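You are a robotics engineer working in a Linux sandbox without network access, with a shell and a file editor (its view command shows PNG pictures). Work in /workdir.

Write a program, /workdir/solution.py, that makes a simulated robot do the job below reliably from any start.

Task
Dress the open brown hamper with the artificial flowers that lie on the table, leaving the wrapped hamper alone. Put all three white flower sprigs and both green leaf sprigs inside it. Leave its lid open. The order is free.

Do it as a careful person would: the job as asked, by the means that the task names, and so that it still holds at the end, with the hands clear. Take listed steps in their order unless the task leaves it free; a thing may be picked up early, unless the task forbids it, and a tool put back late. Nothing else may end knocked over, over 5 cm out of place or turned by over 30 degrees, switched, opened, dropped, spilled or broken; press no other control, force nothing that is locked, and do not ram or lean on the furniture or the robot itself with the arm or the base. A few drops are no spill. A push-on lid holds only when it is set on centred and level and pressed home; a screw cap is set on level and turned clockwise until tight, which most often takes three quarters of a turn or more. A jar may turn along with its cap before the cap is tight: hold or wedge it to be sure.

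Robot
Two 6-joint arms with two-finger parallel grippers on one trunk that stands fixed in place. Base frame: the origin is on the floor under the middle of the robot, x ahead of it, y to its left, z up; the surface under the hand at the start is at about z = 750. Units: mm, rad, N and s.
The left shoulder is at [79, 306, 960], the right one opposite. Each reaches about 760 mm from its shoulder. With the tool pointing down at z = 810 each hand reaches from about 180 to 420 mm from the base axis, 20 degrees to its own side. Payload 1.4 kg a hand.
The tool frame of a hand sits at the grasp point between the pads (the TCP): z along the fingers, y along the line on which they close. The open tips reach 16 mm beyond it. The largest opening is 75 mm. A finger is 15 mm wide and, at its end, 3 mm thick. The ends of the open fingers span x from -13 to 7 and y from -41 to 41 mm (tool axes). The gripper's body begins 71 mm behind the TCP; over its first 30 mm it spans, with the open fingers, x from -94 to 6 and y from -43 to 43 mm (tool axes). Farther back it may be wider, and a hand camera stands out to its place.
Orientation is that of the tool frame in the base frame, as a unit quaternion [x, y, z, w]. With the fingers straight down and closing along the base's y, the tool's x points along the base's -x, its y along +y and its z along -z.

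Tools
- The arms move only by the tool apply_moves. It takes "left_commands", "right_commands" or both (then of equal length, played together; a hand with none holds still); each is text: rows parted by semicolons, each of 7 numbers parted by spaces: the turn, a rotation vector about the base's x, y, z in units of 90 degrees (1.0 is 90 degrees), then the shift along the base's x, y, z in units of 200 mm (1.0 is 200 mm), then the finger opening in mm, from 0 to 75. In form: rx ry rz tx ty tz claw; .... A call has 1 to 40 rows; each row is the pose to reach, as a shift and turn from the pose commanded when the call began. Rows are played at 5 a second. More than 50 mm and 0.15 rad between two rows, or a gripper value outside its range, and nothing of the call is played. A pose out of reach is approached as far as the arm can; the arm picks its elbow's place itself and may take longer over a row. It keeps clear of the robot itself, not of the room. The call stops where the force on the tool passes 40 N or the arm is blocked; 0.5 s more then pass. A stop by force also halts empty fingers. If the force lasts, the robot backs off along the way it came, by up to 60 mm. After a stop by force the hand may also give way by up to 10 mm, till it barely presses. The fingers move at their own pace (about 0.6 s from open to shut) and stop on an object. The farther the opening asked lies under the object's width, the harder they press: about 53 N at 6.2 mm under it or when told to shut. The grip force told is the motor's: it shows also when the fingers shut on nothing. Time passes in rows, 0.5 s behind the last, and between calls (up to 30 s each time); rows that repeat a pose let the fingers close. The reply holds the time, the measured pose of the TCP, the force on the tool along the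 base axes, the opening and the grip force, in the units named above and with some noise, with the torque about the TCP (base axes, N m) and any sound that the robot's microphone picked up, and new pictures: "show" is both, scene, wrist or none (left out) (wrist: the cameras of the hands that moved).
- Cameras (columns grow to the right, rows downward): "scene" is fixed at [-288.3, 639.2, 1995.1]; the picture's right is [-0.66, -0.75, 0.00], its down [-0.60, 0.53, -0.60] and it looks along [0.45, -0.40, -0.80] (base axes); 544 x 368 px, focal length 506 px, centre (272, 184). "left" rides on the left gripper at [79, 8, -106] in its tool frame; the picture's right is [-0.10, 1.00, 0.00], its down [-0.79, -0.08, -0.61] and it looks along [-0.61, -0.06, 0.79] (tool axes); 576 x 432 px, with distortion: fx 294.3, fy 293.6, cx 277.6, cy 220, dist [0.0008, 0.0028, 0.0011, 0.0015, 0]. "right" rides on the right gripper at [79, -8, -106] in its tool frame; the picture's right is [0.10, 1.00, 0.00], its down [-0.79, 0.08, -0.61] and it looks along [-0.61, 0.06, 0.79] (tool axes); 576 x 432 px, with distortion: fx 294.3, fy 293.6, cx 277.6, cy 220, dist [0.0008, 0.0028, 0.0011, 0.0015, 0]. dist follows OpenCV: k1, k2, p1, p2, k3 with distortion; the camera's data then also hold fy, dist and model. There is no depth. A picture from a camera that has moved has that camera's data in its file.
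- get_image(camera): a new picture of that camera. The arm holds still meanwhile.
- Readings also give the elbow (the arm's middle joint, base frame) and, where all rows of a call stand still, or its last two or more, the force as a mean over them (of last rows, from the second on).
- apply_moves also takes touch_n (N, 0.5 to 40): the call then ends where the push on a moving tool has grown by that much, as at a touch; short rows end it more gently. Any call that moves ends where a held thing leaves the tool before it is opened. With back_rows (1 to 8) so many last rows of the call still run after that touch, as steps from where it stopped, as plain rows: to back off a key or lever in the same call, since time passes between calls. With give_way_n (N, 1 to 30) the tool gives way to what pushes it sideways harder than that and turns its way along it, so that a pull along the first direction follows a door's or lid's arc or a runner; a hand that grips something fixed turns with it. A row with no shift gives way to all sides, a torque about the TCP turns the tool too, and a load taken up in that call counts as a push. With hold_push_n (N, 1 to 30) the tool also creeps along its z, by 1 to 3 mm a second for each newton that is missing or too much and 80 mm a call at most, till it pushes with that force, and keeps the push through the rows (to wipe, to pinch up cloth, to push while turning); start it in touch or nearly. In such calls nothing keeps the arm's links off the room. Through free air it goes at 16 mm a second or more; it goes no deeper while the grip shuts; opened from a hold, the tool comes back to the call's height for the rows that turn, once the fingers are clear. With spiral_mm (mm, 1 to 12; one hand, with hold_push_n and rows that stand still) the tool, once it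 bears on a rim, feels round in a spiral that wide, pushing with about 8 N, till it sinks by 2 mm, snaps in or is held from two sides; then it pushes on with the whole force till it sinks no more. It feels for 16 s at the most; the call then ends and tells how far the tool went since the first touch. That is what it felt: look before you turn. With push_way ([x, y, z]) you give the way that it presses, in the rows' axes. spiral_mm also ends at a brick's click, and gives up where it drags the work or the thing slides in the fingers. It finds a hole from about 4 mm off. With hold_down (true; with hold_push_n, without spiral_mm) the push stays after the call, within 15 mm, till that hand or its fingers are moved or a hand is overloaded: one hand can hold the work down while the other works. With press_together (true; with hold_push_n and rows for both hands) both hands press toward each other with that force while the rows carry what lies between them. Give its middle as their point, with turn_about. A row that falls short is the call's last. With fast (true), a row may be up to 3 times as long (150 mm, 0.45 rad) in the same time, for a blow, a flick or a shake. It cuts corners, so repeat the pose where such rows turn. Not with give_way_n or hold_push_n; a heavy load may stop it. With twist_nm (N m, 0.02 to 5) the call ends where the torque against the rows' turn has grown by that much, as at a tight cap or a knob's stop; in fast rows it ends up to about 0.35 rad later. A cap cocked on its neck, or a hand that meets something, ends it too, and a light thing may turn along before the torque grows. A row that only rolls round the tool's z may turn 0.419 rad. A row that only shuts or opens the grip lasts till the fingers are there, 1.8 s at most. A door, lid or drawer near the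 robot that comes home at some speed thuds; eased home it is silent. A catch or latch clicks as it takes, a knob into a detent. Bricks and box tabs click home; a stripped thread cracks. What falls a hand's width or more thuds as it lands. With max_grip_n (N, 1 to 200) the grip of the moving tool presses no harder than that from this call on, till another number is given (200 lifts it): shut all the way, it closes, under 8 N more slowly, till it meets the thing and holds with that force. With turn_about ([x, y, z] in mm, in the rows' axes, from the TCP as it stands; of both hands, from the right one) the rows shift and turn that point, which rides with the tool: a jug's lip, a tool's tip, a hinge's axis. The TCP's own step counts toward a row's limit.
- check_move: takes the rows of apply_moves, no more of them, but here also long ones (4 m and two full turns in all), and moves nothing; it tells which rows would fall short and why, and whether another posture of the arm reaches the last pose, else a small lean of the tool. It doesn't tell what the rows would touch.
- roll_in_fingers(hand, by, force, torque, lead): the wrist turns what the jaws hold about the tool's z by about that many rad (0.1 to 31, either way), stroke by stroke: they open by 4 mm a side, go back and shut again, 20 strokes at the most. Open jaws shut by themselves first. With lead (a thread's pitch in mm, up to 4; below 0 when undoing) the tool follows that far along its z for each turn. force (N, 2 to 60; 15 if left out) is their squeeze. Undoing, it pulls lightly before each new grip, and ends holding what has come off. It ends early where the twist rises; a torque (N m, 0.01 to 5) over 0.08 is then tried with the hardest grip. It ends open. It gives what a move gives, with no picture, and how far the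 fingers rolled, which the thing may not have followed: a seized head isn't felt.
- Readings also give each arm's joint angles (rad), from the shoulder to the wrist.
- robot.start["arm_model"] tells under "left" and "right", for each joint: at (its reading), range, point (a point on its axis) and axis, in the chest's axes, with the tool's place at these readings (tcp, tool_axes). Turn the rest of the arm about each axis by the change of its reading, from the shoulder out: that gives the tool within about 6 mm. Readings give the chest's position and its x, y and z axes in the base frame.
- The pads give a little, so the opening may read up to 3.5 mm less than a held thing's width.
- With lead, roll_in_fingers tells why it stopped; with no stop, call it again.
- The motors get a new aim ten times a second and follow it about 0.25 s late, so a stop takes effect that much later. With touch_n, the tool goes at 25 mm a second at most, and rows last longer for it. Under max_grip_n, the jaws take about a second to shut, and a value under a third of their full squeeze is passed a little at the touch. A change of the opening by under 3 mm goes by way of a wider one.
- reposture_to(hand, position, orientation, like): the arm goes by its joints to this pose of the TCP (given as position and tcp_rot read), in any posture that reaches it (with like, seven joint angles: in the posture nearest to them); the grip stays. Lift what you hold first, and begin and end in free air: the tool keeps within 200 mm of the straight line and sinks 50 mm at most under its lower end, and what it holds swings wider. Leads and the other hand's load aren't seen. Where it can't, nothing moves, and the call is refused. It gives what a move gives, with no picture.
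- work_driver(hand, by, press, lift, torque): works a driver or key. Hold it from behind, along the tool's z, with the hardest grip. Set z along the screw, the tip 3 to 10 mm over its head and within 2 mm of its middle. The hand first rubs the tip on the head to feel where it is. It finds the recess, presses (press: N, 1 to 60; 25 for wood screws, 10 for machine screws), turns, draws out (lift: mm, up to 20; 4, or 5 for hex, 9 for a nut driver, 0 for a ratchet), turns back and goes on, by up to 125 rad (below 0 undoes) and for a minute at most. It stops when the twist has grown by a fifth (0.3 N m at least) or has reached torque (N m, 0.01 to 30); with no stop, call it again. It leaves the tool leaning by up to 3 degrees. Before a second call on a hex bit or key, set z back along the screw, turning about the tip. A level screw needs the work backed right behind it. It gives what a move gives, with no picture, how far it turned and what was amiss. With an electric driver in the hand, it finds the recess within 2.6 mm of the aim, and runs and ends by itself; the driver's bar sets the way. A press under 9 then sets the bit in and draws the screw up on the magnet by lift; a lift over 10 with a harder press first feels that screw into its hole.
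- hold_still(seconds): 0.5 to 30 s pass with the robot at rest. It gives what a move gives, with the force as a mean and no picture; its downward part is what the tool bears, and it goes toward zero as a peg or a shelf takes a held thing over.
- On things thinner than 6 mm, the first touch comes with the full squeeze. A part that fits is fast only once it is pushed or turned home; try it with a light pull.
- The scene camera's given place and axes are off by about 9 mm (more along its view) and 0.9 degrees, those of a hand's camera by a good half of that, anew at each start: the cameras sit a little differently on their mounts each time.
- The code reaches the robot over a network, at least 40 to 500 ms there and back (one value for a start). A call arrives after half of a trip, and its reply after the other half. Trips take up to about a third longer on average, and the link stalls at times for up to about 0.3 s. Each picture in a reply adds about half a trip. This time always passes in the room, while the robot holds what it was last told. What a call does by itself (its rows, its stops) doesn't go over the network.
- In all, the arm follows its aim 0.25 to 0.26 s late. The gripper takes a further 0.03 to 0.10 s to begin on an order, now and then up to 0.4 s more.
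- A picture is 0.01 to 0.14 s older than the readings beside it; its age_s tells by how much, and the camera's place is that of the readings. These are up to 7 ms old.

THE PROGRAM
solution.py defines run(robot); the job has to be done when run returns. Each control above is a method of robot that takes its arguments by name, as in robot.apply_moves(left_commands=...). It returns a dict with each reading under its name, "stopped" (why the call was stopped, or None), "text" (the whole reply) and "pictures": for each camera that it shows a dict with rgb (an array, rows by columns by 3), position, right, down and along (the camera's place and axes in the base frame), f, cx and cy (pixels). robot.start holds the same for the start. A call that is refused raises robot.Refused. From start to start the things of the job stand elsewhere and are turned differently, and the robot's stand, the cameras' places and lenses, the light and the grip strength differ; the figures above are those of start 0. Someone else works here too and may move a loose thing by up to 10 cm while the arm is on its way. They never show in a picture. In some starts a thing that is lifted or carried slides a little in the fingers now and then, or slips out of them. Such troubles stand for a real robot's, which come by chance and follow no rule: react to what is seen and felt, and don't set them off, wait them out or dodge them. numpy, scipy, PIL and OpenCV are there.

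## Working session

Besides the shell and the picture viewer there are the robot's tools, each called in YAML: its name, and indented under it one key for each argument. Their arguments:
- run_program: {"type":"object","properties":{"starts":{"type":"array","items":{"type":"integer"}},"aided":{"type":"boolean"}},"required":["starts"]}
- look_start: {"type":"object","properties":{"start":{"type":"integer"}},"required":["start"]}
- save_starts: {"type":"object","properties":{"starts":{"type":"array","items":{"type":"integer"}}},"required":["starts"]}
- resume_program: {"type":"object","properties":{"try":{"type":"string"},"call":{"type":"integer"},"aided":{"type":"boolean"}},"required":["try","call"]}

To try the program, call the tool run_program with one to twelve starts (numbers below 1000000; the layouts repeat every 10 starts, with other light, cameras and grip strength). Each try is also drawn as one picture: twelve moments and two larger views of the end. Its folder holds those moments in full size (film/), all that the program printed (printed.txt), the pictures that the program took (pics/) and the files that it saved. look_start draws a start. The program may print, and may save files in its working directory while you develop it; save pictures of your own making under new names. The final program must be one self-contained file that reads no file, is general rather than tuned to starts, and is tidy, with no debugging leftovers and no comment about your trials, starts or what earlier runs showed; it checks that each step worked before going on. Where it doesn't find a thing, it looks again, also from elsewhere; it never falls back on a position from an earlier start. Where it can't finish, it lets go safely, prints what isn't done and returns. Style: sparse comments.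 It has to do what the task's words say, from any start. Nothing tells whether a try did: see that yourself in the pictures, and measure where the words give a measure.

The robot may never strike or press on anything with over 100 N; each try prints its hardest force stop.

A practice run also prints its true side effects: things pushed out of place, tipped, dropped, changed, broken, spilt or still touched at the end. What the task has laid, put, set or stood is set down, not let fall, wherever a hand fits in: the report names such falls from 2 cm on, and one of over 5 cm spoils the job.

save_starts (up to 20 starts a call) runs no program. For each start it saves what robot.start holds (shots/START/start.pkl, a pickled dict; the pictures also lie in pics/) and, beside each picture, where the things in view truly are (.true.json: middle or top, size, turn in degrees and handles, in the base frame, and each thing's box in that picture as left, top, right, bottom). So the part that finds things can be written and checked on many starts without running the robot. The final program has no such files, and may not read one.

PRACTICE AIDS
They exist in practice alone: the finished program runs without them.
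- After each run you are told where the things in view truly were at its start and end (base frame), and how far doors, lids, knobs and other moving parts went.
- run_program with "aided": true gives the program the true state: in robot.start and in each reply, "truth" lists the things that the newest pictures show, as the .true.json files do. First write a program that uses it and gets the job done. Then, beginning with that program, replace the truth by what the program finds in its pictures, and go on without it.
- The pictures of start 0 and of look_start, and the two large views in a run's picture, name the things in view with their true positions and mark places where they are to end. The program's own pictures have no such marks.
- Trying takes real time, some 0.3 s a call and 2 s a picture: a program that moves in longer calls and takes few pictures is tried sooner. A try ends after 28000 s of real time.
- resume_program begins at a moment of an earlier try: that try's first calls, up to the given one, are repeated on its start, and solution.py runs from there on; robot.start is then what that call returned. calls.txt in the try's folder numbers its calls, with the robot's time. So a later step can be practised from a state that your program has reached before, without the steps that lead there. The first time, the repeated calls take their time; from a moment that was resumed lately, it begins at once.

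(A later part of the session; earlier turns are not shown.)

```bash
cd /workdir/dev; cat p6_job.py
```

```text
# ---------------------------------------------------------------- moving

PARKED = {'left': np.array([.95, -.2, 1.95, 1.3, 0, 0]), 'right': np.array([-.95, -.2, 1.95, 1.3, 0, 0])}
BRISK, GENTLE = 24., 12.


class Trouble(Exception):
    """A step did not work out; the job goes on from a new look."""


def spaced(hand, corners, step):
    """Postures along the straight joint path through the corners, at most a step apart, slower toward the ends."""
    dense = np.vstack([np.linspace(a, b, 30, endpoint=False) for a, b in zip(corners, corners[1:])] + [corners[-1]])
    f = forward(hand, dense)
    moved = [np.linalg.norm(np.diff(f[part], axis=0), axis=-1) for part in ('p', 'wrist')]
    turned = np.linalg.norm(np.diff(f['R'], axis=0), axis=(1, 2)) / np.sqrt(2)
    way = np.r_[0, np.cumsum(np.maximum.reduce(moved + [230 * turned]) + 1e-6)]
    count = int(way[-1] / step) + 2
    marks = np.cumsum(np.r_[.5, np.ones(count - 2), .5]) * way[-1] / (count - 1)
    return np.stack([np.interp(marks, way, joint) for joint in dense.T], 1)


class Arms:
    """Moves in true postures, which are the read ones plus the calibration's offsets."""

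    def __init__(self, robot, space):
        self.robot, self.space, self.reply = robot, space, robot.start
        self.aim = {hand: self.read(hand) for hand in HANDS}
        self.opening = dict.fromkeys(HANDS, 75)
        self.parked = set()

    def read(self, hand):
        return inverse(hand, *read_pose(self.reply, hand))

    def posture(self, hand):
        return self.read(hand) + self.space.calibration[hand]

    def tip(self, hand):
        f = forward(hand, self.posture(hand))
        return f['p'] + f['R'] @ TIP

    def holding(self, hand):
        return self.opening[hand] == 0 and self.reply[hand + '_grip_width'] > .7

    def send(self, hand, postures, opening, show='none'):
        start, poses = forward(hand, self.aim[hand]), forward(hand, postures)
        turns = Rot.from_matrix(poses['R'] @ start['R'].T).as_rotvec() / (np.pi / 2)
        rows = np.c_[turns, (poses['p'] - start['p']) / 200, np.full(len(postures), opening)]
        text = '; '.join(' '.join(f'{v:.5f}' for v in row) for row in rows)
        self.reply = self.robot.apply_moves(**{hand + '_commands': text}, show=show)
        cut_short = self.reply['stopped'] or 'out of reach' in self.reply['text']
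        self.aim[hand] = self.read(hand) if cut_short else postures[-1]
        self.opening[hand] = opening
        self.parked.discard(hand)
        return not cut_short

    def follow(self, hand, postures, opening, step=BRISK, trust=.4, show='none'):
        """Go through the postures. The soft arm trails its aim; trust is the share of that lag made up for."""
        self.aim[hand] = self.aim[hand] + trust * (self.read(hand) - self.aim[hand])
        path = spaced(hand, np.vstack([self.aim[hand], postures - self.space.calibration[hand]]), step)
        if show != 'none':
            path = np.vstack([path, path[-1]])
        parts = np.array_split(path, len(path) // 28 + 1)
        return all(self.send(hand, part, opening, show if part is parts[-1] else 'none') for part in parts)

    def grip(self, hand, opening):
        for _ in range(2):
            if self.send(hand, np.tile(self.aim[hand], (3, 1)), opening):
                break

    def ease(self, hand, depth=0.):
        """Stop pressing, but for an aim that much below where the hand is."""
        p, R = read_pose(self.reply, hand)
        self.send(hand, inverse(hand, p - depth * UP, R)[None], self.opening[hand])

    def release(self, hand):
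        self.ease(hand)
        self.grip(hand, RELEASE_OPENING)

    def lag(self, hand):
        return forward(hand, self.read(hand))['p'] - forward(hand, self.aim[hand])['p']

    def travel(self, hand, goal, opening, load=None, show='none'):
        """Go to a posture by a clear path, with the other arm out of the way."""
        if goal is not PARKED[hand]:
            self.park(other_hand(hand))
        start = self.posture(hand)
        path = plan_path(self.space, hand, start, goal, opening, load)
        if path is None:
            raise Trouble(f'no clear path for the {hand} arm')
        arrived = self.follow(hand, path, opening, show=show)
        if load is not None and not self.holding(hand):
            return
        if not arrived or np.linalg.norm(self.lag(hand)) > 30:
            self.space.note_bump(hand, self.posture(hand), opening)
            self.retreat(hand, np.vstack([start, path]), opening)
            raise Trouble(f'the {hand} arm met something')

    def retreat(self, hand, path, opening):
        """Go back to the beginning of a path from somewhere on it."""
        path = spaced(hand, path, GENTLE)
        here = np.argmin(np.linalg.norm(path - self.posture(hand), axis=1))
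        self.follow(hand, path[here::-1], opening, GENTLE)

    def park(self, hand):
        if hand not in self.parked:
            self.travel(hand, PARKED[hand], RELEASE_OPENING)
            self.parked.add(hand)


# ---------------------------------------------------------------- the job

TABLE_SPOTS = np.array([[x, y, TABLE] for x in range(200, 740, 55) for y in range(-660, 661, 55)], float)


def finger_offset(view, opening):
    """How far along the tool's y the camera shows the light gap between the dark fingers."""
    y, z = np.meshgrid(np.arange(-60, 60.1, .5), np.arange(-2, 11, 2.))
    uv, _ = view.project(view.mount, np.dstack([np.full(y.shape, 4.), y, z]))
    colour = np.log(lookup(view.image, uv) + 1)
    light = (colour.max(-1) + np.ptp(colour, axis=-1)).mean(0)
    offsets, edge, band = np.arange(-14, 14.1, .5), opening / 2 - 1, np.arange(.5, 3.1, .5)
    inside, outside = (np.interp(offsets[:, None] + np.r_[reach, -reach], y[0], light).sum(1)
                       for reach in (edge - band, edge + band))
    return offsets[np.argmax(inside - outside)]


class Job:
    """Keeps the sprigs seen on the table, those laid in the hamper, and the table spots still to be looked at."""

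    def __init__(self, robot):
        views = [View(robot.start, name) for name in CAMERAS]
        self.views = {view.name: view for view in views}
        self.calibration = Calibration(views)
        self.space = Space(self.calibration)
        self.arms = Arms(robot, self.space)
        self.sprigs, self.awkward, self.laid, self.used, self.surveyed = [], [], [], [], set()
        self.unseen, self.suspected = np.ones(len(TABLE_SPOTS), bool), np.zeros(len(TABLE_SPOTS), bool)
        self.likely = np.ones(len(TABLE_SPOTS))
        for hand in HANDS:
            self.space.mark_free(self.arms.tip(hand) + 45 * heading(np.arange(8) * np.pi / 4))

    def locate_hamper(self):
        views = list(self.views.values())
        pose, score = self.calibration.locate(views)
        self.calibration.restart_at(pose)
        say('locate', pose, score)
        return score > .08 and self.calibration.follow(views) > .5

    def peer_inward(self):
        """Raise both hands where they stand, and turn their cameras toward the middle of the table."""
        for hand, yaw in zip(HANDS, (-1., 1.)):
            axes = tool_axes(np.array([0, yaw]), np.zeros(2), np.zeros(2))
            postures = tip_posture(hand, self.arms.tip(hand) + 90 * UP, axes)
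            self.arms.follow(hand, postures, LOOK_OPENING, GENTLE, show='both')
            self.new_views()

    def take_stock(self):
        """Find the hamper, and the sprigs that are in view."""
        if not self.locate_hamper():
            self.peer_inward()
            if not self.locate_hamper():
                raise Trouble('the open hamper is not to be seen')
        self.space.mark_free(from_hamper(self.space.hamper, HULL))
        x, y, _ = np.abs(TABLE_SPOTS - [self.space.hamper[0], 0, 0]).T
        self.likely = .1 + ramp(x, 220, 110) * ramp(y, 650, 450)
        for hand in HANDS:
            self.note_sprigs(self.views[hand])

    def new_views(self):
        reply = self.arms.reply
        views = [View(reply, name) for name in CAMERAS if name in reply['pictures']]
        self.views.update({view.name: view for view in views})
        return views

    def fit_hamper(self, views):
        """Tells whether the views show the hamper, and where it was thought to be."""
        before = self.space.hamper.copy()
        share = self.calibration.follow(views) if views[0].name == 'scene' else self.calibration.refine(views)
        self.space.mark_free(from_hamper(self.space.hamper, HULL))
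        say('hamper', self.space.hamper * [1, 1, 57.3], 'share %.2f' % share, [np.degrees(self.calibration[h]) for h in HANDS])
        moved = (np.abs(self.space.hamper - before) > [25, 25, .12]).any()
        if moved and self.laid:
            self.suspect(before)
        return share > .35 and not moved

    def note_sprigs(self, view):
        """Bring the list of the sprigs on the table up to date with a picture."""
        camera = self.calibration.camera(view)
        top = TopView(view, camera, TABLE)

        def sight(points):
            return visibility(view, camera, self.space.hamper, points, view.hidden)

        found = [sprig for sprig in find_sprigs(top)
                 if not in_hamper(self.space.hamper, sprig.at(np.median(sprig.grips)))]
        green = top.places[top.stem & top.bright][::4]
        green = green[~hamper_hides(self.space.hamper, camera[0], green) & ~in_hamper(self.space.hamper, green)]
        glimpsed = (np.linalg.norm(TABLE_SPOTS[:, None] - green, axis=-1) < 50).sum(1) > 15
        self.likely[glimpsed] = 6
        self.unseen &= (sight(TABLE_SPOTS) < np.where(glimpsed, .8, .4)) & ~in_hamper(self.space.hamper, TABLE_SPOTS)
        self.suspected &= self.unseen
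        earlier, self.sprigs = self.sprigs, list(found)
        for old in earlier:
            if any(old.distance(new.points()).min() < 18 and abs(np.sin(new.angle - old.angle)) < .2 for new in found):
                continue
            if (sight(old.at(np.linspace(old.tail, old.neck, 8))) > .4).mean() < .6:
                self.sprigs.append(old)
            else:
                self.suspect(old.origin)
        for new in found:
            self.space.mark_free(new.points())
            self.likely[new.distance(TABLE_SPOTS) < 90] = 6
        say('found', found)
        return found

    def suspect(self, point):
        """A sprig may have come to lie anywhere near this point."""
        near = np.linalg.norm(TABLE_SPOTS[:, :2] - point[:2], axis=1) < 170
        self.unseen[near], self.suspected[near], self.likely[near] = True, True, 6

    def look(self, points, worth, hands=HANDS):
        """Show the points to whichever hand's camera sees them best; None if none does."""
        plans = {hand: plan_look(self.space, self.views[hand], self.arms.posture(hand), points, worth, self.used)
                 for hand in hands}
        hand = min(plans, key=lambda hand: plans[hand][2])
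        posture, gain, cost = plans[hand]
        say('look', hand, 'gain %.2f cost %.1f' % (gain, cost))
        if gain < .02 or cost > 60:
            return None
        self.arms.travel(hand, posture, LOOK_OPENING, show='both')
        self.fit_hamper(self.new_views())
        self.used.append(self.calibration.camera(self.views[hand])[0])
        return self.note_sprigs(self.views[hand])

    def survey_hamper(self, hand):
        """A look at the whole hamper also tells where this arm truly is."""
        if hand not in self.surveyed:
            outline = from_hamper(self.space.hamper, HULL[HULL[:, 2] > 100])
            self.look(outline, np.ones(len(outline)), [hand])
            self.surveyed.add(hand)
            self.space.berth = 0.

    def uppermost(self):
        """The sprigs whose stems lie freest of the others, the one nearest to the arm at work first."""
        def gap(sprig):
            stem = sprig.at(np.linspace(sprig.tail, sprig.neck, 20))
            return min([other.distance(stem).min() for other in self.sprigs if other is not sprig] + [8])

        def way(sprig):
            failures = sum(sprig.distance(point) < 20 for point in self.awkward)
            return failures, min(np.linalg.norm(self.arms.tip(hand) - sprig.origin) + 500 * (hand in self.arms.parked)
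                                 for hand in HANDS)

        return sorted((sprig for sprig in self.sprigs if gap(sprig) > max(map(gap, self.sprigs)) - 1), key=way)

    def look_at(self, target):
        """Look at a sprig and, as far as it goes, at its neighbours."""
        points, worth = [], []
        for sprig in self.sprigs:
            margin = 20 if sprig.whole else 60
            line = sprig.at(np.linspace(sprig.tail - margin, sprig.head + margin, 9))
            points += [line + side * heading(sprig.angle + np.pi / 2) for side in (-25, 0, 25)]
            worth += [1 if sprig is target else .15 * (target.distance(line).min() < 100)] * 27
        self.survey_hamper(HANDS[int(target.origin[1] < self.space.hamper[1])])
        return self.look(np.vstack(points), np.array(worth))

    def find_next(self):
        """Look until a sprig that can be taken is in full view; None if the table shows no more."""
        self.used = []
        doubts, sweeps = 0, 0
        for _ in range(24):
            if self.sprigs:
                target = self.uppermost()[0]
                found = self.look_at(target)
                if found is None:
                    self.sprigs.remove(target)
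            else:
                missing = len(self.laid) < SPRIG_COUNT
                worth = (self.unseen if missing else self.suspected) * self.likely
                found = self.look(TABLE_SPOTS, worth) if worth.any() else None
                if found is None:
                    sweeps += 1
                    if sweeps > missing:
                        return None
                    self.unseen[:] = True
            shown = [sprig for sprig in self.uppermost() if sprig in (found or [])]
            doubts += len(shown) > 0
            for sprig in sorted(shown, key=lambda sprig: not sprig.whole):
                if sprig.whole or doubts > 3:
                    return sprig if sprig.whole else replace(sprig, head=max(sprig.head, sprig.neck + 45))
        return None

    def pick(self, hand, sprig, x):
        """Take the sprig by its stem; returns how it is held."""
        arms = self.arms
        opening = np.clip(2 * sprig.room - 14, 16, GRASP_OPENING)

        def plan():
            option = pick_options(self.space, hand, sprig, x[None])
            if option['crowding'][0] > CROWDED + .1:
                raise Trouble('no room for the hand at the sprig')
            return option['Q'][0], option['hold'][0], option['tip'][0]

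        def seen_again(tolerance):
            self.fit_hamper(self.new_views())
            view = self.views[hand]
            again = match_sprig(sprig, TopView(view, self.calibration.camera(view), TABLE), spot, tolerance)
            say('again', again and (again.origin - sprig.origin, round(np.degrees(again.angle - sprig.angle))))
            if again is None:
                self.note_sprigs(view)
                self.suspect(spot)
                raise Trouble('the sprig is not where it was')
            return again

        Q, hold, spot = plan()
        arms.travel(hand, Q[-1], 50, show='both')
        sprig = seen_again(25)
        Q, hold, spot = plan()
        try:
            arms.follow(hand, Q[:0:-1], opening, GENTLE, show='wrist')
            if arms.reply['stopped'] or np.linalg.norm(arms.lag(hand)) > 18:
                self.space.note_bump(hand, arms.posture(hand), opening)
                raise Trouble('the hand met something on its way down')
            sprig = seen_again(12)
            side = forward(hand, Q[0])['R'][:, 1] * [1, 1, 0]
            offset = finger_offset(self.views[hand], opening)
            sprig = replace(sprig, origin=sprig.origin - offset * side)
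            Q, hold, spot = plan()
            say('low', arms.tip(hand) - spot, 'offset', offset)
            self.pinch(hand, spot, forward(hand, Q[0])['R'], opening)
        except Trouble:
            self.awkward.append(sprig.origin)
            arms.grip(hand, opening)
            arms.follow(hand, Q[2:], opening, GENTLE, trust=0)
            raise
        arms.follow(hand, Q[1:], 0, GENTLE, trust=0)
        if not arms.holding(hand):
            arms.follow(hand, Q[2:], opening, GENTLE)
        self.check_held(hand)
        return Q, hold

    def pinch(self, hand, spot, R, opening):
        """Go down till the fingertips bear lightly on the table, and shut them on the stem."""
        arms = self.arms
        for heights, trust in (([14, -14], 1.), ([-24], 0.)):
            arms.follow(hand, tip_posture(hand, spot + np.outer(heights, UP), R), opening, 6, trust)
            say('pressed', arms.tip(hand) - spot, arms.lag(hand), arms.reply[hand + '_ft_force'])
            if arms.reply['stopped'] or arms.lag(hand)[2] > 6:
                break
        if arms.tip(hand)[2] > TABLE + 16:
            self.space.note_bump(hand, arms.posture(hand), opening)
            raise Trouble('the fingers did not get down to the table')
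        self.calibration.touch(hand, arms.read(hand))
        arms.ease(hand, 5 + opening / 2 * abs(R[2, 1]))
        say('eased', arms.tip(hand) - spot, arms.reply[hand + '_ft_force'])
        arms.grip(hand, 0)
        say('grip', arms.reply[hand + '_grip_width'], arms.tip(hand) - spot)
        if not arms.holding(hand):
            raise Trouble('the fingers missed the stem')

    def carry(self, hand, goal, hold, show='none'):
        self.arms.travel(hand, goal, 0, load_balls(*hold), show)
        self.check_held(hand)

    def check_held(self, hand):
        if not self.arms.holding(hand):
            self.suspect(self.arms.tip(hand))
            raise Trouble('the sprig slipped out of the fingers')

    def hover(self, hand, hold, avoid):
        """Bring the sprig over the hamper, and plan its last way down from a look at the hamper from there."""
        x, settled = None, False

        def options(X):
            return place_options(self.space, hand, np.tile(hold, (len(X), 1)), X, avoid)

        def cost(X):
            return options(X)['cost'] + (0 if x is None else 2 * np.abs(X - x)[:, 2:4].sum(1))

        for _ in range(5):
            x, _ = search(cost, PLACE_LO, PLACE_HI, 4000, 16, 200, None if x is None else x[None])
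            option = {name: value[0] for name, value in options(x[None]).items()}
            say('place', x * [1, 1, 57, 1, 57, 57, 57], 'cost %.1f crowding %.2f' % (option['cost'], option['crowding']))
            if option['crowding'] > CROWDED + .1:
                raise Trouble('no room for the hand in the hamper')
            if settled and np.abs(option['Q'][-1] - self.arms.posture(hand)).max() < .15:
                return option
            self.carry(hand, option['Q'][-1], hold, 'both')
            settled = self.fit_hamper(self.new_views())
        raise Trouble('the hamper could not be made out')

    def place(self, hand, hold):
        """Lay the held sprig on the hamper's floor, or on the sprigs that lie there."""
        arms, avoid = self.arms, list(self.laid)
        for highest in (22, 22, 40):
            option = self.hover(hand, hold, avoid)
            Q = option['Q']
            for part in (Q[:1:-1], Q[1::-1]):
                free = arms.follow(hand, part, 0, GENTLE) and np.linalg.norm(arms.lag(hand)) < 18
                say('down', arms.tip(hand) - option['tip'], arms.lag(hand), arms.reply[hand + '_ft_force'])
                if not free:
                    break
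            if arms.holding(hand) and np.linalg.norm(arms.tip(hand) - option['tip']) < highest + 6:
                break
            arms.retreat(hand, Q[::-1], 0)
            self.check_held(hand)
            avoid += [to_hamper(self.space.hamper, option['tip'][None])[:, :2]] * 3
        else:
            raise Trouble('the hand does not get down into the hamper')
        arms.release(hand)
        arms.follow(hand, Q[1:], RELEASE_OPENING, 16, trust=0, show='wrist')
        self.new_views()
        points = option['tip'] + np.linspace(*hold[:2], 9)[:, None] * heading(option['yaw'])
        inside = to_hamper(self.space.hamper, points)
        if not self.shows_laid(hand, inside):
            self.look(points, np.ones(len(points)), [hand])
            if not self.shows_laid(hand, inside):
                self.suspect(option['tip'])
                raise Trouble('the sprig is not to be seen in the hamper')
        self.laid.append(inside[:, :2])

    def shows_laid(self, hand, inside):
        """Whether the hand's picture shows a sprig along these points of the hamper's frame."""
        points = from_hamper(self.space.hamper, inside)
        view, way = self.views[hand], points[-1] - points[0]
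        floor = TopView(view, self.calibration.camera(view), TABLE + FLOOR)
        green = floor.strip(floor.green, points.mean(0), np.arctan2(way[1], way[0]), reach=90, width=40)
        say('laid', (green.sum(0) > 1).sum())
        return (green.sum(0) > 1).sum() > 40

    def put_back(self, hand, Q, hold):
        self.carry(hand, Q[-1], hold)
        self.arms.follow(hand, Q[-2::-1], 0, GENTLE)
        self.arms.release(hand)
        self.arms.follow(hand, Q[1:], RELEASE_OPENING, GENTLE)

    def transfer(self, sprig):
        hand, x = plan_transfer(self.space, sprig)
        if hand is None:
            self.awkward.append(sprig.origin)
            raise Trouble('no hand has room to move the sprig')
        self.survey_hamper(hand)
        Q, hold = self.pick(hand, sprig, x)
        self.sprigs = [other for other in self.sprigs if other.distance(sprig.origin) > 5]
        try:
            self.place(hand, hold)
        except Trouble:
            self.suspect(sprig.origin)
            if self.arms.holding(hand):
                self.put_back(hand, Q, hold)
            raise

    def let_go(self, hand):
        """Lower a sprig that can't be taken anywhere till it rests on something, and leave it there."""
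        arms = self.arms
        path = [arms.posture(hand)]
        tip, R = arms.tip(hand), forward(hand, path[0])['R']
        for height in np.arange(tip[2] - 20, TABLE - 20, -20):
            path.append(tip_posture(hand, np.r_[tip[:2], height], R))
            if not arms.follow(hand, path[-1], 0, GENTLE, trust=0) or np.linalg.norm(arms.lag(hand)) > 16:
                break
        arms.release(hand)
        arms.follow(hand, np.array(path[::-1]), RELEASE_OPENING, GENTLE, trust=0)
        self.suspect(tip)

    def attempt(self, tries, step, *arguments):
        """Run a step till it goes well, and tell whether it did. No hand holds anything afterwards."""
        for _ in range(tries):
            try:
                step(*arguments)
                return True
            except (Trouble, self.arms.robot.Refused) as trouble:
                print(f'Step given up: {trouble}')
                for hand in filter(self.arms.holding, HANDS):
                    self.let_go(hand)
        return False

    def fill_hamper(self):
        while sprig := self.find_next():
            self.transfer(sprig)

    def work(self):
        if self.attempt(1, self.take_stock):
            self.attempt(12, self.fill_hamper)
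            for hand in HANDS:
                if not self.attempt(2, self.arms.park, hand):
                    print(f'Not done: the {hand} arm is not parked')
        if len(self.laid) < SPRIG_COUNT:
            print(f'Not done: only {len(self.laid)} of the {SPRIG_COUNT} sprigs are known to be in the hamper')
        else:
            print('Done: the sprigs are in the hamper')


def run(robot):
    Job(robot).work()
```

```bash
cd /workdir/dev; cat p3_view.py
```

```text
# ---------------------------------------------------------------- pictures

def read_pose(reply, hand):
    return np.array(reply[hand + '_position'], float), Rot.from_quat(reply[hand + '_tcp_rot']).as_matrix()


def lookup(layer, uv, outside=0.):
    flat = uv.reshape(-1, uv.shape[-2], 2).astype(np.float32)
    found = cv2.remap(layer.astype(np.float32), flat, None, cv2.INTER_LINEAR, borderValue=(outside,) * 3)
    return found.reshape(uv.shape[:-1] + layer.shape[2:])


def white_balanced(rgb):
    image = rgb.astype(np.float32) + 4
    sample = image[::4, ::4].reshape(-1, 3)
    lo, hi = sample.min(1), sample.max(1)
    grey = sample[(lo > .72 * hi) & (lo > 70) & (hi < 255)]
    return image / np.median(grey / grey.mean(1, keepdims=True), 0) if len(grey) > 50 else image


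class View:
    """One picture with the readings beside it. A camera is a pair of place and axes."""

    def __init__(self, reply, name):
        picture = reply['pictures'][name]
        self.name = name
        self.image = white_balanced(picture['rgb'])
        self.size = np.array(self.image.shape[1::-1])
        self.focal = np.array([picture['f'], picture.get('fy', picture['f'])])
        self.centre = np.array([picture['cx'], picture['cy']])
        self.distortion = picture.get('dist', np.zeros(5))
        self.given = np.array(picture['position']), np.stack([picture[k] for k in ('right', 'down', 'along')], 1)
        self.postures = {hand: inverse(hand, *read_pose(reply, hand)) for hand in HANDS}
        if name in HANDS:
            p, R = read_pose(reply, name)
            self.mount = (self.given[0] - p) @ R, R.T @ self.given[1]
        r, g, b = cv2.split(np.log(cv2.GaussianBlur(self.image, (0, 0), 1.2)))
        redness = (r - g) / np.maximum(r - b, .1)
        self.wicker = ramp(r - b, .25, .5) * ramp(redness, .2, .35) * ramp(redness, .9, .75)
        self.hidden = self.robot_mask(reply)
        if name == 'scene':
            self.hidden |= self.clutter_mask()

    def camera(self, error):
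        """Where the camera truly is, given the scene camera's error or the arm's joint offsets."""
        if self.name == 'scene':
            return nudged(self.given, error)
        return self.hand_camera(self.postures[self.name] + error)

    def hand_camera(self, q):
        f = forward(self.name, q)
        return f['p'] + f['R'] @ self.mount[0], f['R'] @ self.mount[1]

    def project(self, camera, P):
        local = (P - camera[0][..., None, :]) @ camera[1]
        depth = local[..., 2]
        x, y = (local[..., k] / np.maximum(depth, 1) for k in (0, 1))
        k1, k2, p1, p2, k3 = self.distortion
        r2 = np.minimum(x * x + y * y, 3)
        radial, bent = 1 + r2 * (k1 + r2 * (k2 + r2 * k3)), r2 < 3
        u = x * radial + bent * (2 * p1 * x * y + p2 * (r2 + 2 * x * x))
        v = y * radial + bent * (2 * p2 * x * y + p1 * (r2 + 2 * y * y))
        return np.stack([u, v], -1) * self.focal + self.centre, depth

    def finger_mask(self, opening):
        w = opening / 2
        finger = np.array([[6, w, 16], [-9, w, 16], [6, w + 4, 16], [6, w, -71], [6, w + 23, -60],
                           [6, w + 23, -71], [-94, w, -62]])
        rail = np.array([[x, y, z] for x in (6, -94) for y in (-50, 50) for z in (-66, -85)])
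        mask = np.zeros(self.size[::-1], np.uint8)
        for part in (finger, finger * [1, -1, 1], rail):
            cv2.fillConvexPoly(mask, cv2.convexHull(self.project(self.mount, part)[0].astype(np.int32)), 1)
        return cv2.dilate(mask, disc(25))

    def robot_mask(self, reply):
        mask = np.zeros(self.size[::-1], np.uint8)
        for hand in HANDS:
            opening = reply[hand + '_grip_width']
            if hand == self.name:
                mask |= self.finger_mask(opening)
                continue
            centres, radii, _ = arm_balls(hand, self.postures[hand], hand_balls(opening))
            for uv, depth, radius in zip(*self.project(self.given, centres), radii):
                if depth > 100:
                    cv2.circle(mask, tuple(map(int, uv)), int(self.focal[0] * (radius + 14) / depth), 1, -1)
        return mask > 0

    def clutter_mask(self):
        """Large patterned or coloured things other than wicker: the hamper may be behind them."""
        colour = np.log(cv2.GaussianBlur(self.image, (0, 0), .8))
        shade = colour.mean(-1)
        rough = cv2.blur(np.abs(shade - cv2.GaussianBlur(shade, (0, 0), 2.5)), (9, 9)) > .03
        busy = (rough | (cv2.blur(np.ptp(colour, axis=-1), (7, 7)) > .13)) & (self.wicker < .5)
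        return cv2.morphologyEx(cv2.medianBlur(busy.astype(np.uint8), 9), cv2.MORPH_OPEN, disc(31)) > 0


def nudged(camera, error):
    return camera[0] + error[3:], Rot.from_rotvec(error[:3]).as_matrix() @ camera[1]


def hamper_outlines(view, camera, pose):
    """The body's and the lid's outline in a picture: corners in the hamper's frame, their pixels and depths."""
    eye = to_hamper(pose, camera[0]), hamper_axes(pose).T @ camera[1]
    outlines = []
    for part in (BODY_HULL, LID_HULL):
        ahead = (part - eye[0]) @ eye[1][:, 2] - 25
        front, behind = ahead > 0, ahead <= 0
        if behind.any():
            t = ahead[front, None] / (ahead[front, None] - ahead[behind])
            cuts = part[front, None] + t[..., None] * (part[behind] - part[front, None])
            part = np.vstack([part[front], cuts.reshape(-1, 3)])
        if len(part):
            uv, depth = view.project(eye, part)
            corners = cv2.convexHull(uv.astype(np.float32), returnPoints=False)[:, 0]
            outlines.append((part[corners], uv[corners].astype(np.float32), depth[corners]))
    return outlines


def hamper_edges(view, camera, pose, reach):
    """Points of the model's outline, with the normal and the place of the wicker's edge next to each."""
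    outlines = hamper_outlines(view, camera, pose)
    points, spots, normals = [], [], []
    for corners, uv, depth in outlines:
        others = [other for _, other, _ in outlines if other is not uv]
        for j in range(len(uv)):
            i, length = j - 1, np.linalg.norm(uv[j] - uv[j - 1])
            count = int(length / 9 + .6)
            t = (np.arange(count) + .5) / max(count, 1)
            along = uv[i] + np.outer(t, uv[j] - uv[i])
            inside = ((along > 0) & (along < view.size)).all(1)
            for share, spot in zip((t * depth[i] / (t * depth[i] + (1 - t) * depth[j]))[inside], along[inside]):
                if all(cv2.pointPolygonTest(other, tuple(spot), True) < -3 for other in others):
                    points.append(corners[i] + share * (corners[j] - corners[i]))
                    spots.append(spot)
                    normals.append((uv[j] - uv[i])[::-1] * [1, -1] / length)
    if not points:
        return np.zeros((0, 3)), np.zeros((0, 2)), np.zeros(0), 0
    points, spots, normals = np.array(points), np.array(spots), np.array(normals)
    steps = np.arange(-reach - 4, reach + 5)
    profile = lookup(view.wicker, spots[:, None] + steps[:, None] * normals[:, None])
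    fall = -cv2.filter2D(profile, -1, np.array([[-1, -1, -1.2, -1.4, 0, 1.4, 1.2, 1, 1]]) / 4.6)[:, 4:-4]
    best = np.argmax(fall * (1 - .3 * (steps[4:-4] / reach) ** 2), 1)
    found = spots + steps[4 + best, None] * normals
    shown = lookup(view.hidden, spots, 1.) < .1
    good = shown & (fall[np.arange(len(best)), best] > .6) & (lookup(view.hidden, found + 5 * normals, 1.) < .1)
    return points[good], normals[good], dot(found, normals)[good], shown.sum()


class Calibration:
    """A running estimate of the hamper's pose, the scene camera's error and each arm's joint offsets."""

    PARTS = dict(hamper=slice(0, 3), scene=slice(3, 9), left=slice(9, 15), right=slice(15, 21))
    UNKNOWN_POSE = np.array([25., 25., .15])

    def __init__(self, views):
        joints = np.radians([.9, .9, .9, 2.3, 2.3, 2.3])
        self.state = np.zeros(21)
        information = np.diag(np.r_[self.UNKNOWN_POSE, [.01] * 3, [5.] * 3, joints, joints] ** -2)
        for hand in HANDS:
            q = views[0].postures[hand]
            lever = (forward(hand, q + 1e-3 * np.eye(6))['p'] - forward(hand, q)['p']) / 1e-3
            information[self.PARTS[hand], self.PARTS[hand]] += lever @ lever.T / 9. ** 2
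        self.covariance = np.linalg.inv(information)

    def __getitem__(self, part):
        return self.state[self.PARTS[part]]

    def camera(self, view):
        return view.camera(self[view.name])

    def overlap(self, views, poses):
        """How well the hamper's shape at each pose covers the wicker in the views."""
        score = np.zeros(len(poses))
        for view in views:
            camera = self.camera(view)
            worth = np.where(view.hidden & (view.wicker < .5), 0, view.wicker - .45).astype(np.float32)
            worth = cv2.resize(worth, None, fx=.25, fy=.25, interpolation=cv2.INTER_AREA)
            middle = np.r_[np.median(poses[:, :2], 0), TABLE + RIM]
            worth *= (max(np.linalg.norm(camera[0] - middle), 300) * 4 / view.focal[0] / 300) ** 2
            for k, pose in enumerate(poses):
                mask = np.zeros(worth.shape, np.uint8)
                for _, uv, _ in hamper_outlines(view, camera, pose):
                    cv2.fillConvexPoly(mask, np.round(uv * 2 - 3).astype(np.int32), 1, shift=3)
                score[k] += worth[mask > 0].sum()
        return score

    def locate(self, views, lo=(200, -400, -4.), hi=(750, 400, 4.), first=4000):
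        pose, cost = search(lambda X: -self.overlap(views, X), lo, hi, first, 16, first // 32)
        return pose, -cost

    def restart_at(self, pose):
        self.state, self.covariance = np.r_[pose, self.state[3:]], self.covariance.copy()
        self.covariance[:3], self.covariance[:, :3] = 0, 0
        self.covariance[:3, :3] = np.diag(self.UNKNOWN_POSE ** 2)

    def follow(self, views):
        """Refine, but start anew from a better place if the hamper has been moved."""
        old, moved = self['hamper'], copy(self)
        far, near = np.array([130, 130, .7]), np.array([14, 14, .08])
        staying = moved.locate(views, old - near, old + near, 160)[1]
        share = self.refine(views)
        pose, score = moved.locate(views, old - far, old + far, 800) if share > .5 else moved.locate(views)
        pose[2] = old[2] + (pose[2] - old[2] + np.pi) % (2 * np.pi) - np.pi
        if (np.abs(pose - old) > 1.5 * near).any() and score > 1.03 * staying + .01:
            moved.restart_at(pose)
            new_share = moved.refine(views)
            say('hamper moved?', old, pose, moved['hamper'], '%.2f %.2f %.2f %.2f' % (score, staying, new_share, share))
            if new_share > max(share - .03, .5):
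                self.state, self.covariance, share = moved.state, moved.covariance, new_share
        return share

    def touch(self, hand, q):
        """Take in that the fingertips bear on the table at the read posture q."""
        f = forward(hand, q + self[hand] + np.vstack([np.zeros(6), 1e-3 * np.eye(6)]))
        heights = (f['p'] + f['R'] @ TIP)[:, 2] - TABLE
        slope = np.zeros(len(self.state))
        slope[self.PARTS[hand]] = (heights[1:] - heights[0]) / 1e-3
        spread = self.covariance @ slope
        gain = spread / (slope @ spread + 1.5 ** 2)
        self.state = self.state - gain * heights[0]
        self.covariance = self.covariance - np.outer(gain, spread)

    def refine(self, views):
        """Fit the state to the outline in the views; tells which share of the outline was matched."""
        drift = np.r_[2., 2., .01, np.zeros(6), np.radians([.12, .12, .12, .3, .3, .3] * 2)]
        own = np.concatenate([[.001] * 3 + [1.] * 3 if v.name == 'scene' else [.008] * 3 + [2.5] * 3 for v in views])
        prior = np.diag(np.r_[np.zeros(21), own ** -2])
        prior[:21, :21] = np.linalg.inv(self.covariance + np.diag(drift ** 2))
        start = np.r_[self.state, 0 * own]
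        x, steps = start.copy(), .01 / np.sqrt(np.diag(prior))

        def camera(x, k):
            return nudged(views[k].camera(x[self.PARTS[views[k].name]]), x[21 + 6 * k:27 + 6 * k])

        def misfit(x, k, points, normals, places):
            uv, depth = views[k].project(camera(x, k), from_hamper(x[:3], points))
            return (dot(uv, normals) - places) / (1.5 + 4 * views[k].focal[0] / depth)

        for reach in (40, 30, 20, 14, 10, 8):
            H, g, matched, shown = prior.copy(), prior @ (start - x), 0, 0
            for k, view in enumerate(views):
                pixels = reach // 3 + 2 if view.name == 'scene' else reach
                *edges, count = hamper_edges(view, camera(x, k), x[:3], pixels)
                r = misfit(x, k, *edges)
                J = np.zeros((len(r), len(x)))
                for i in np.r_[0:3, self.PARTS[view.name], 21 + 6 * k:27 + 6 * k]:
                    J[:, i] = (misfit(x + steps[i] * np.eye(len(x))[i], k, *edges) - r) / steps[i]
                weight = 1 / (1 + (r / (reach / 12)) ** 2)
                H += J.T @ (J * weight[:, None])
                g -= J.T @ (r * weight)
                matched, shown = matched + (np.abs(r) < 1).sum(), shown + count
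            x += np.linalg.solve(H, g)
        share = matched / max(shown, 1)
        if share > .35:
            self.state, self.covariance = x[:21], np.linalg.inv(H)[:21, :21]
        return share
```

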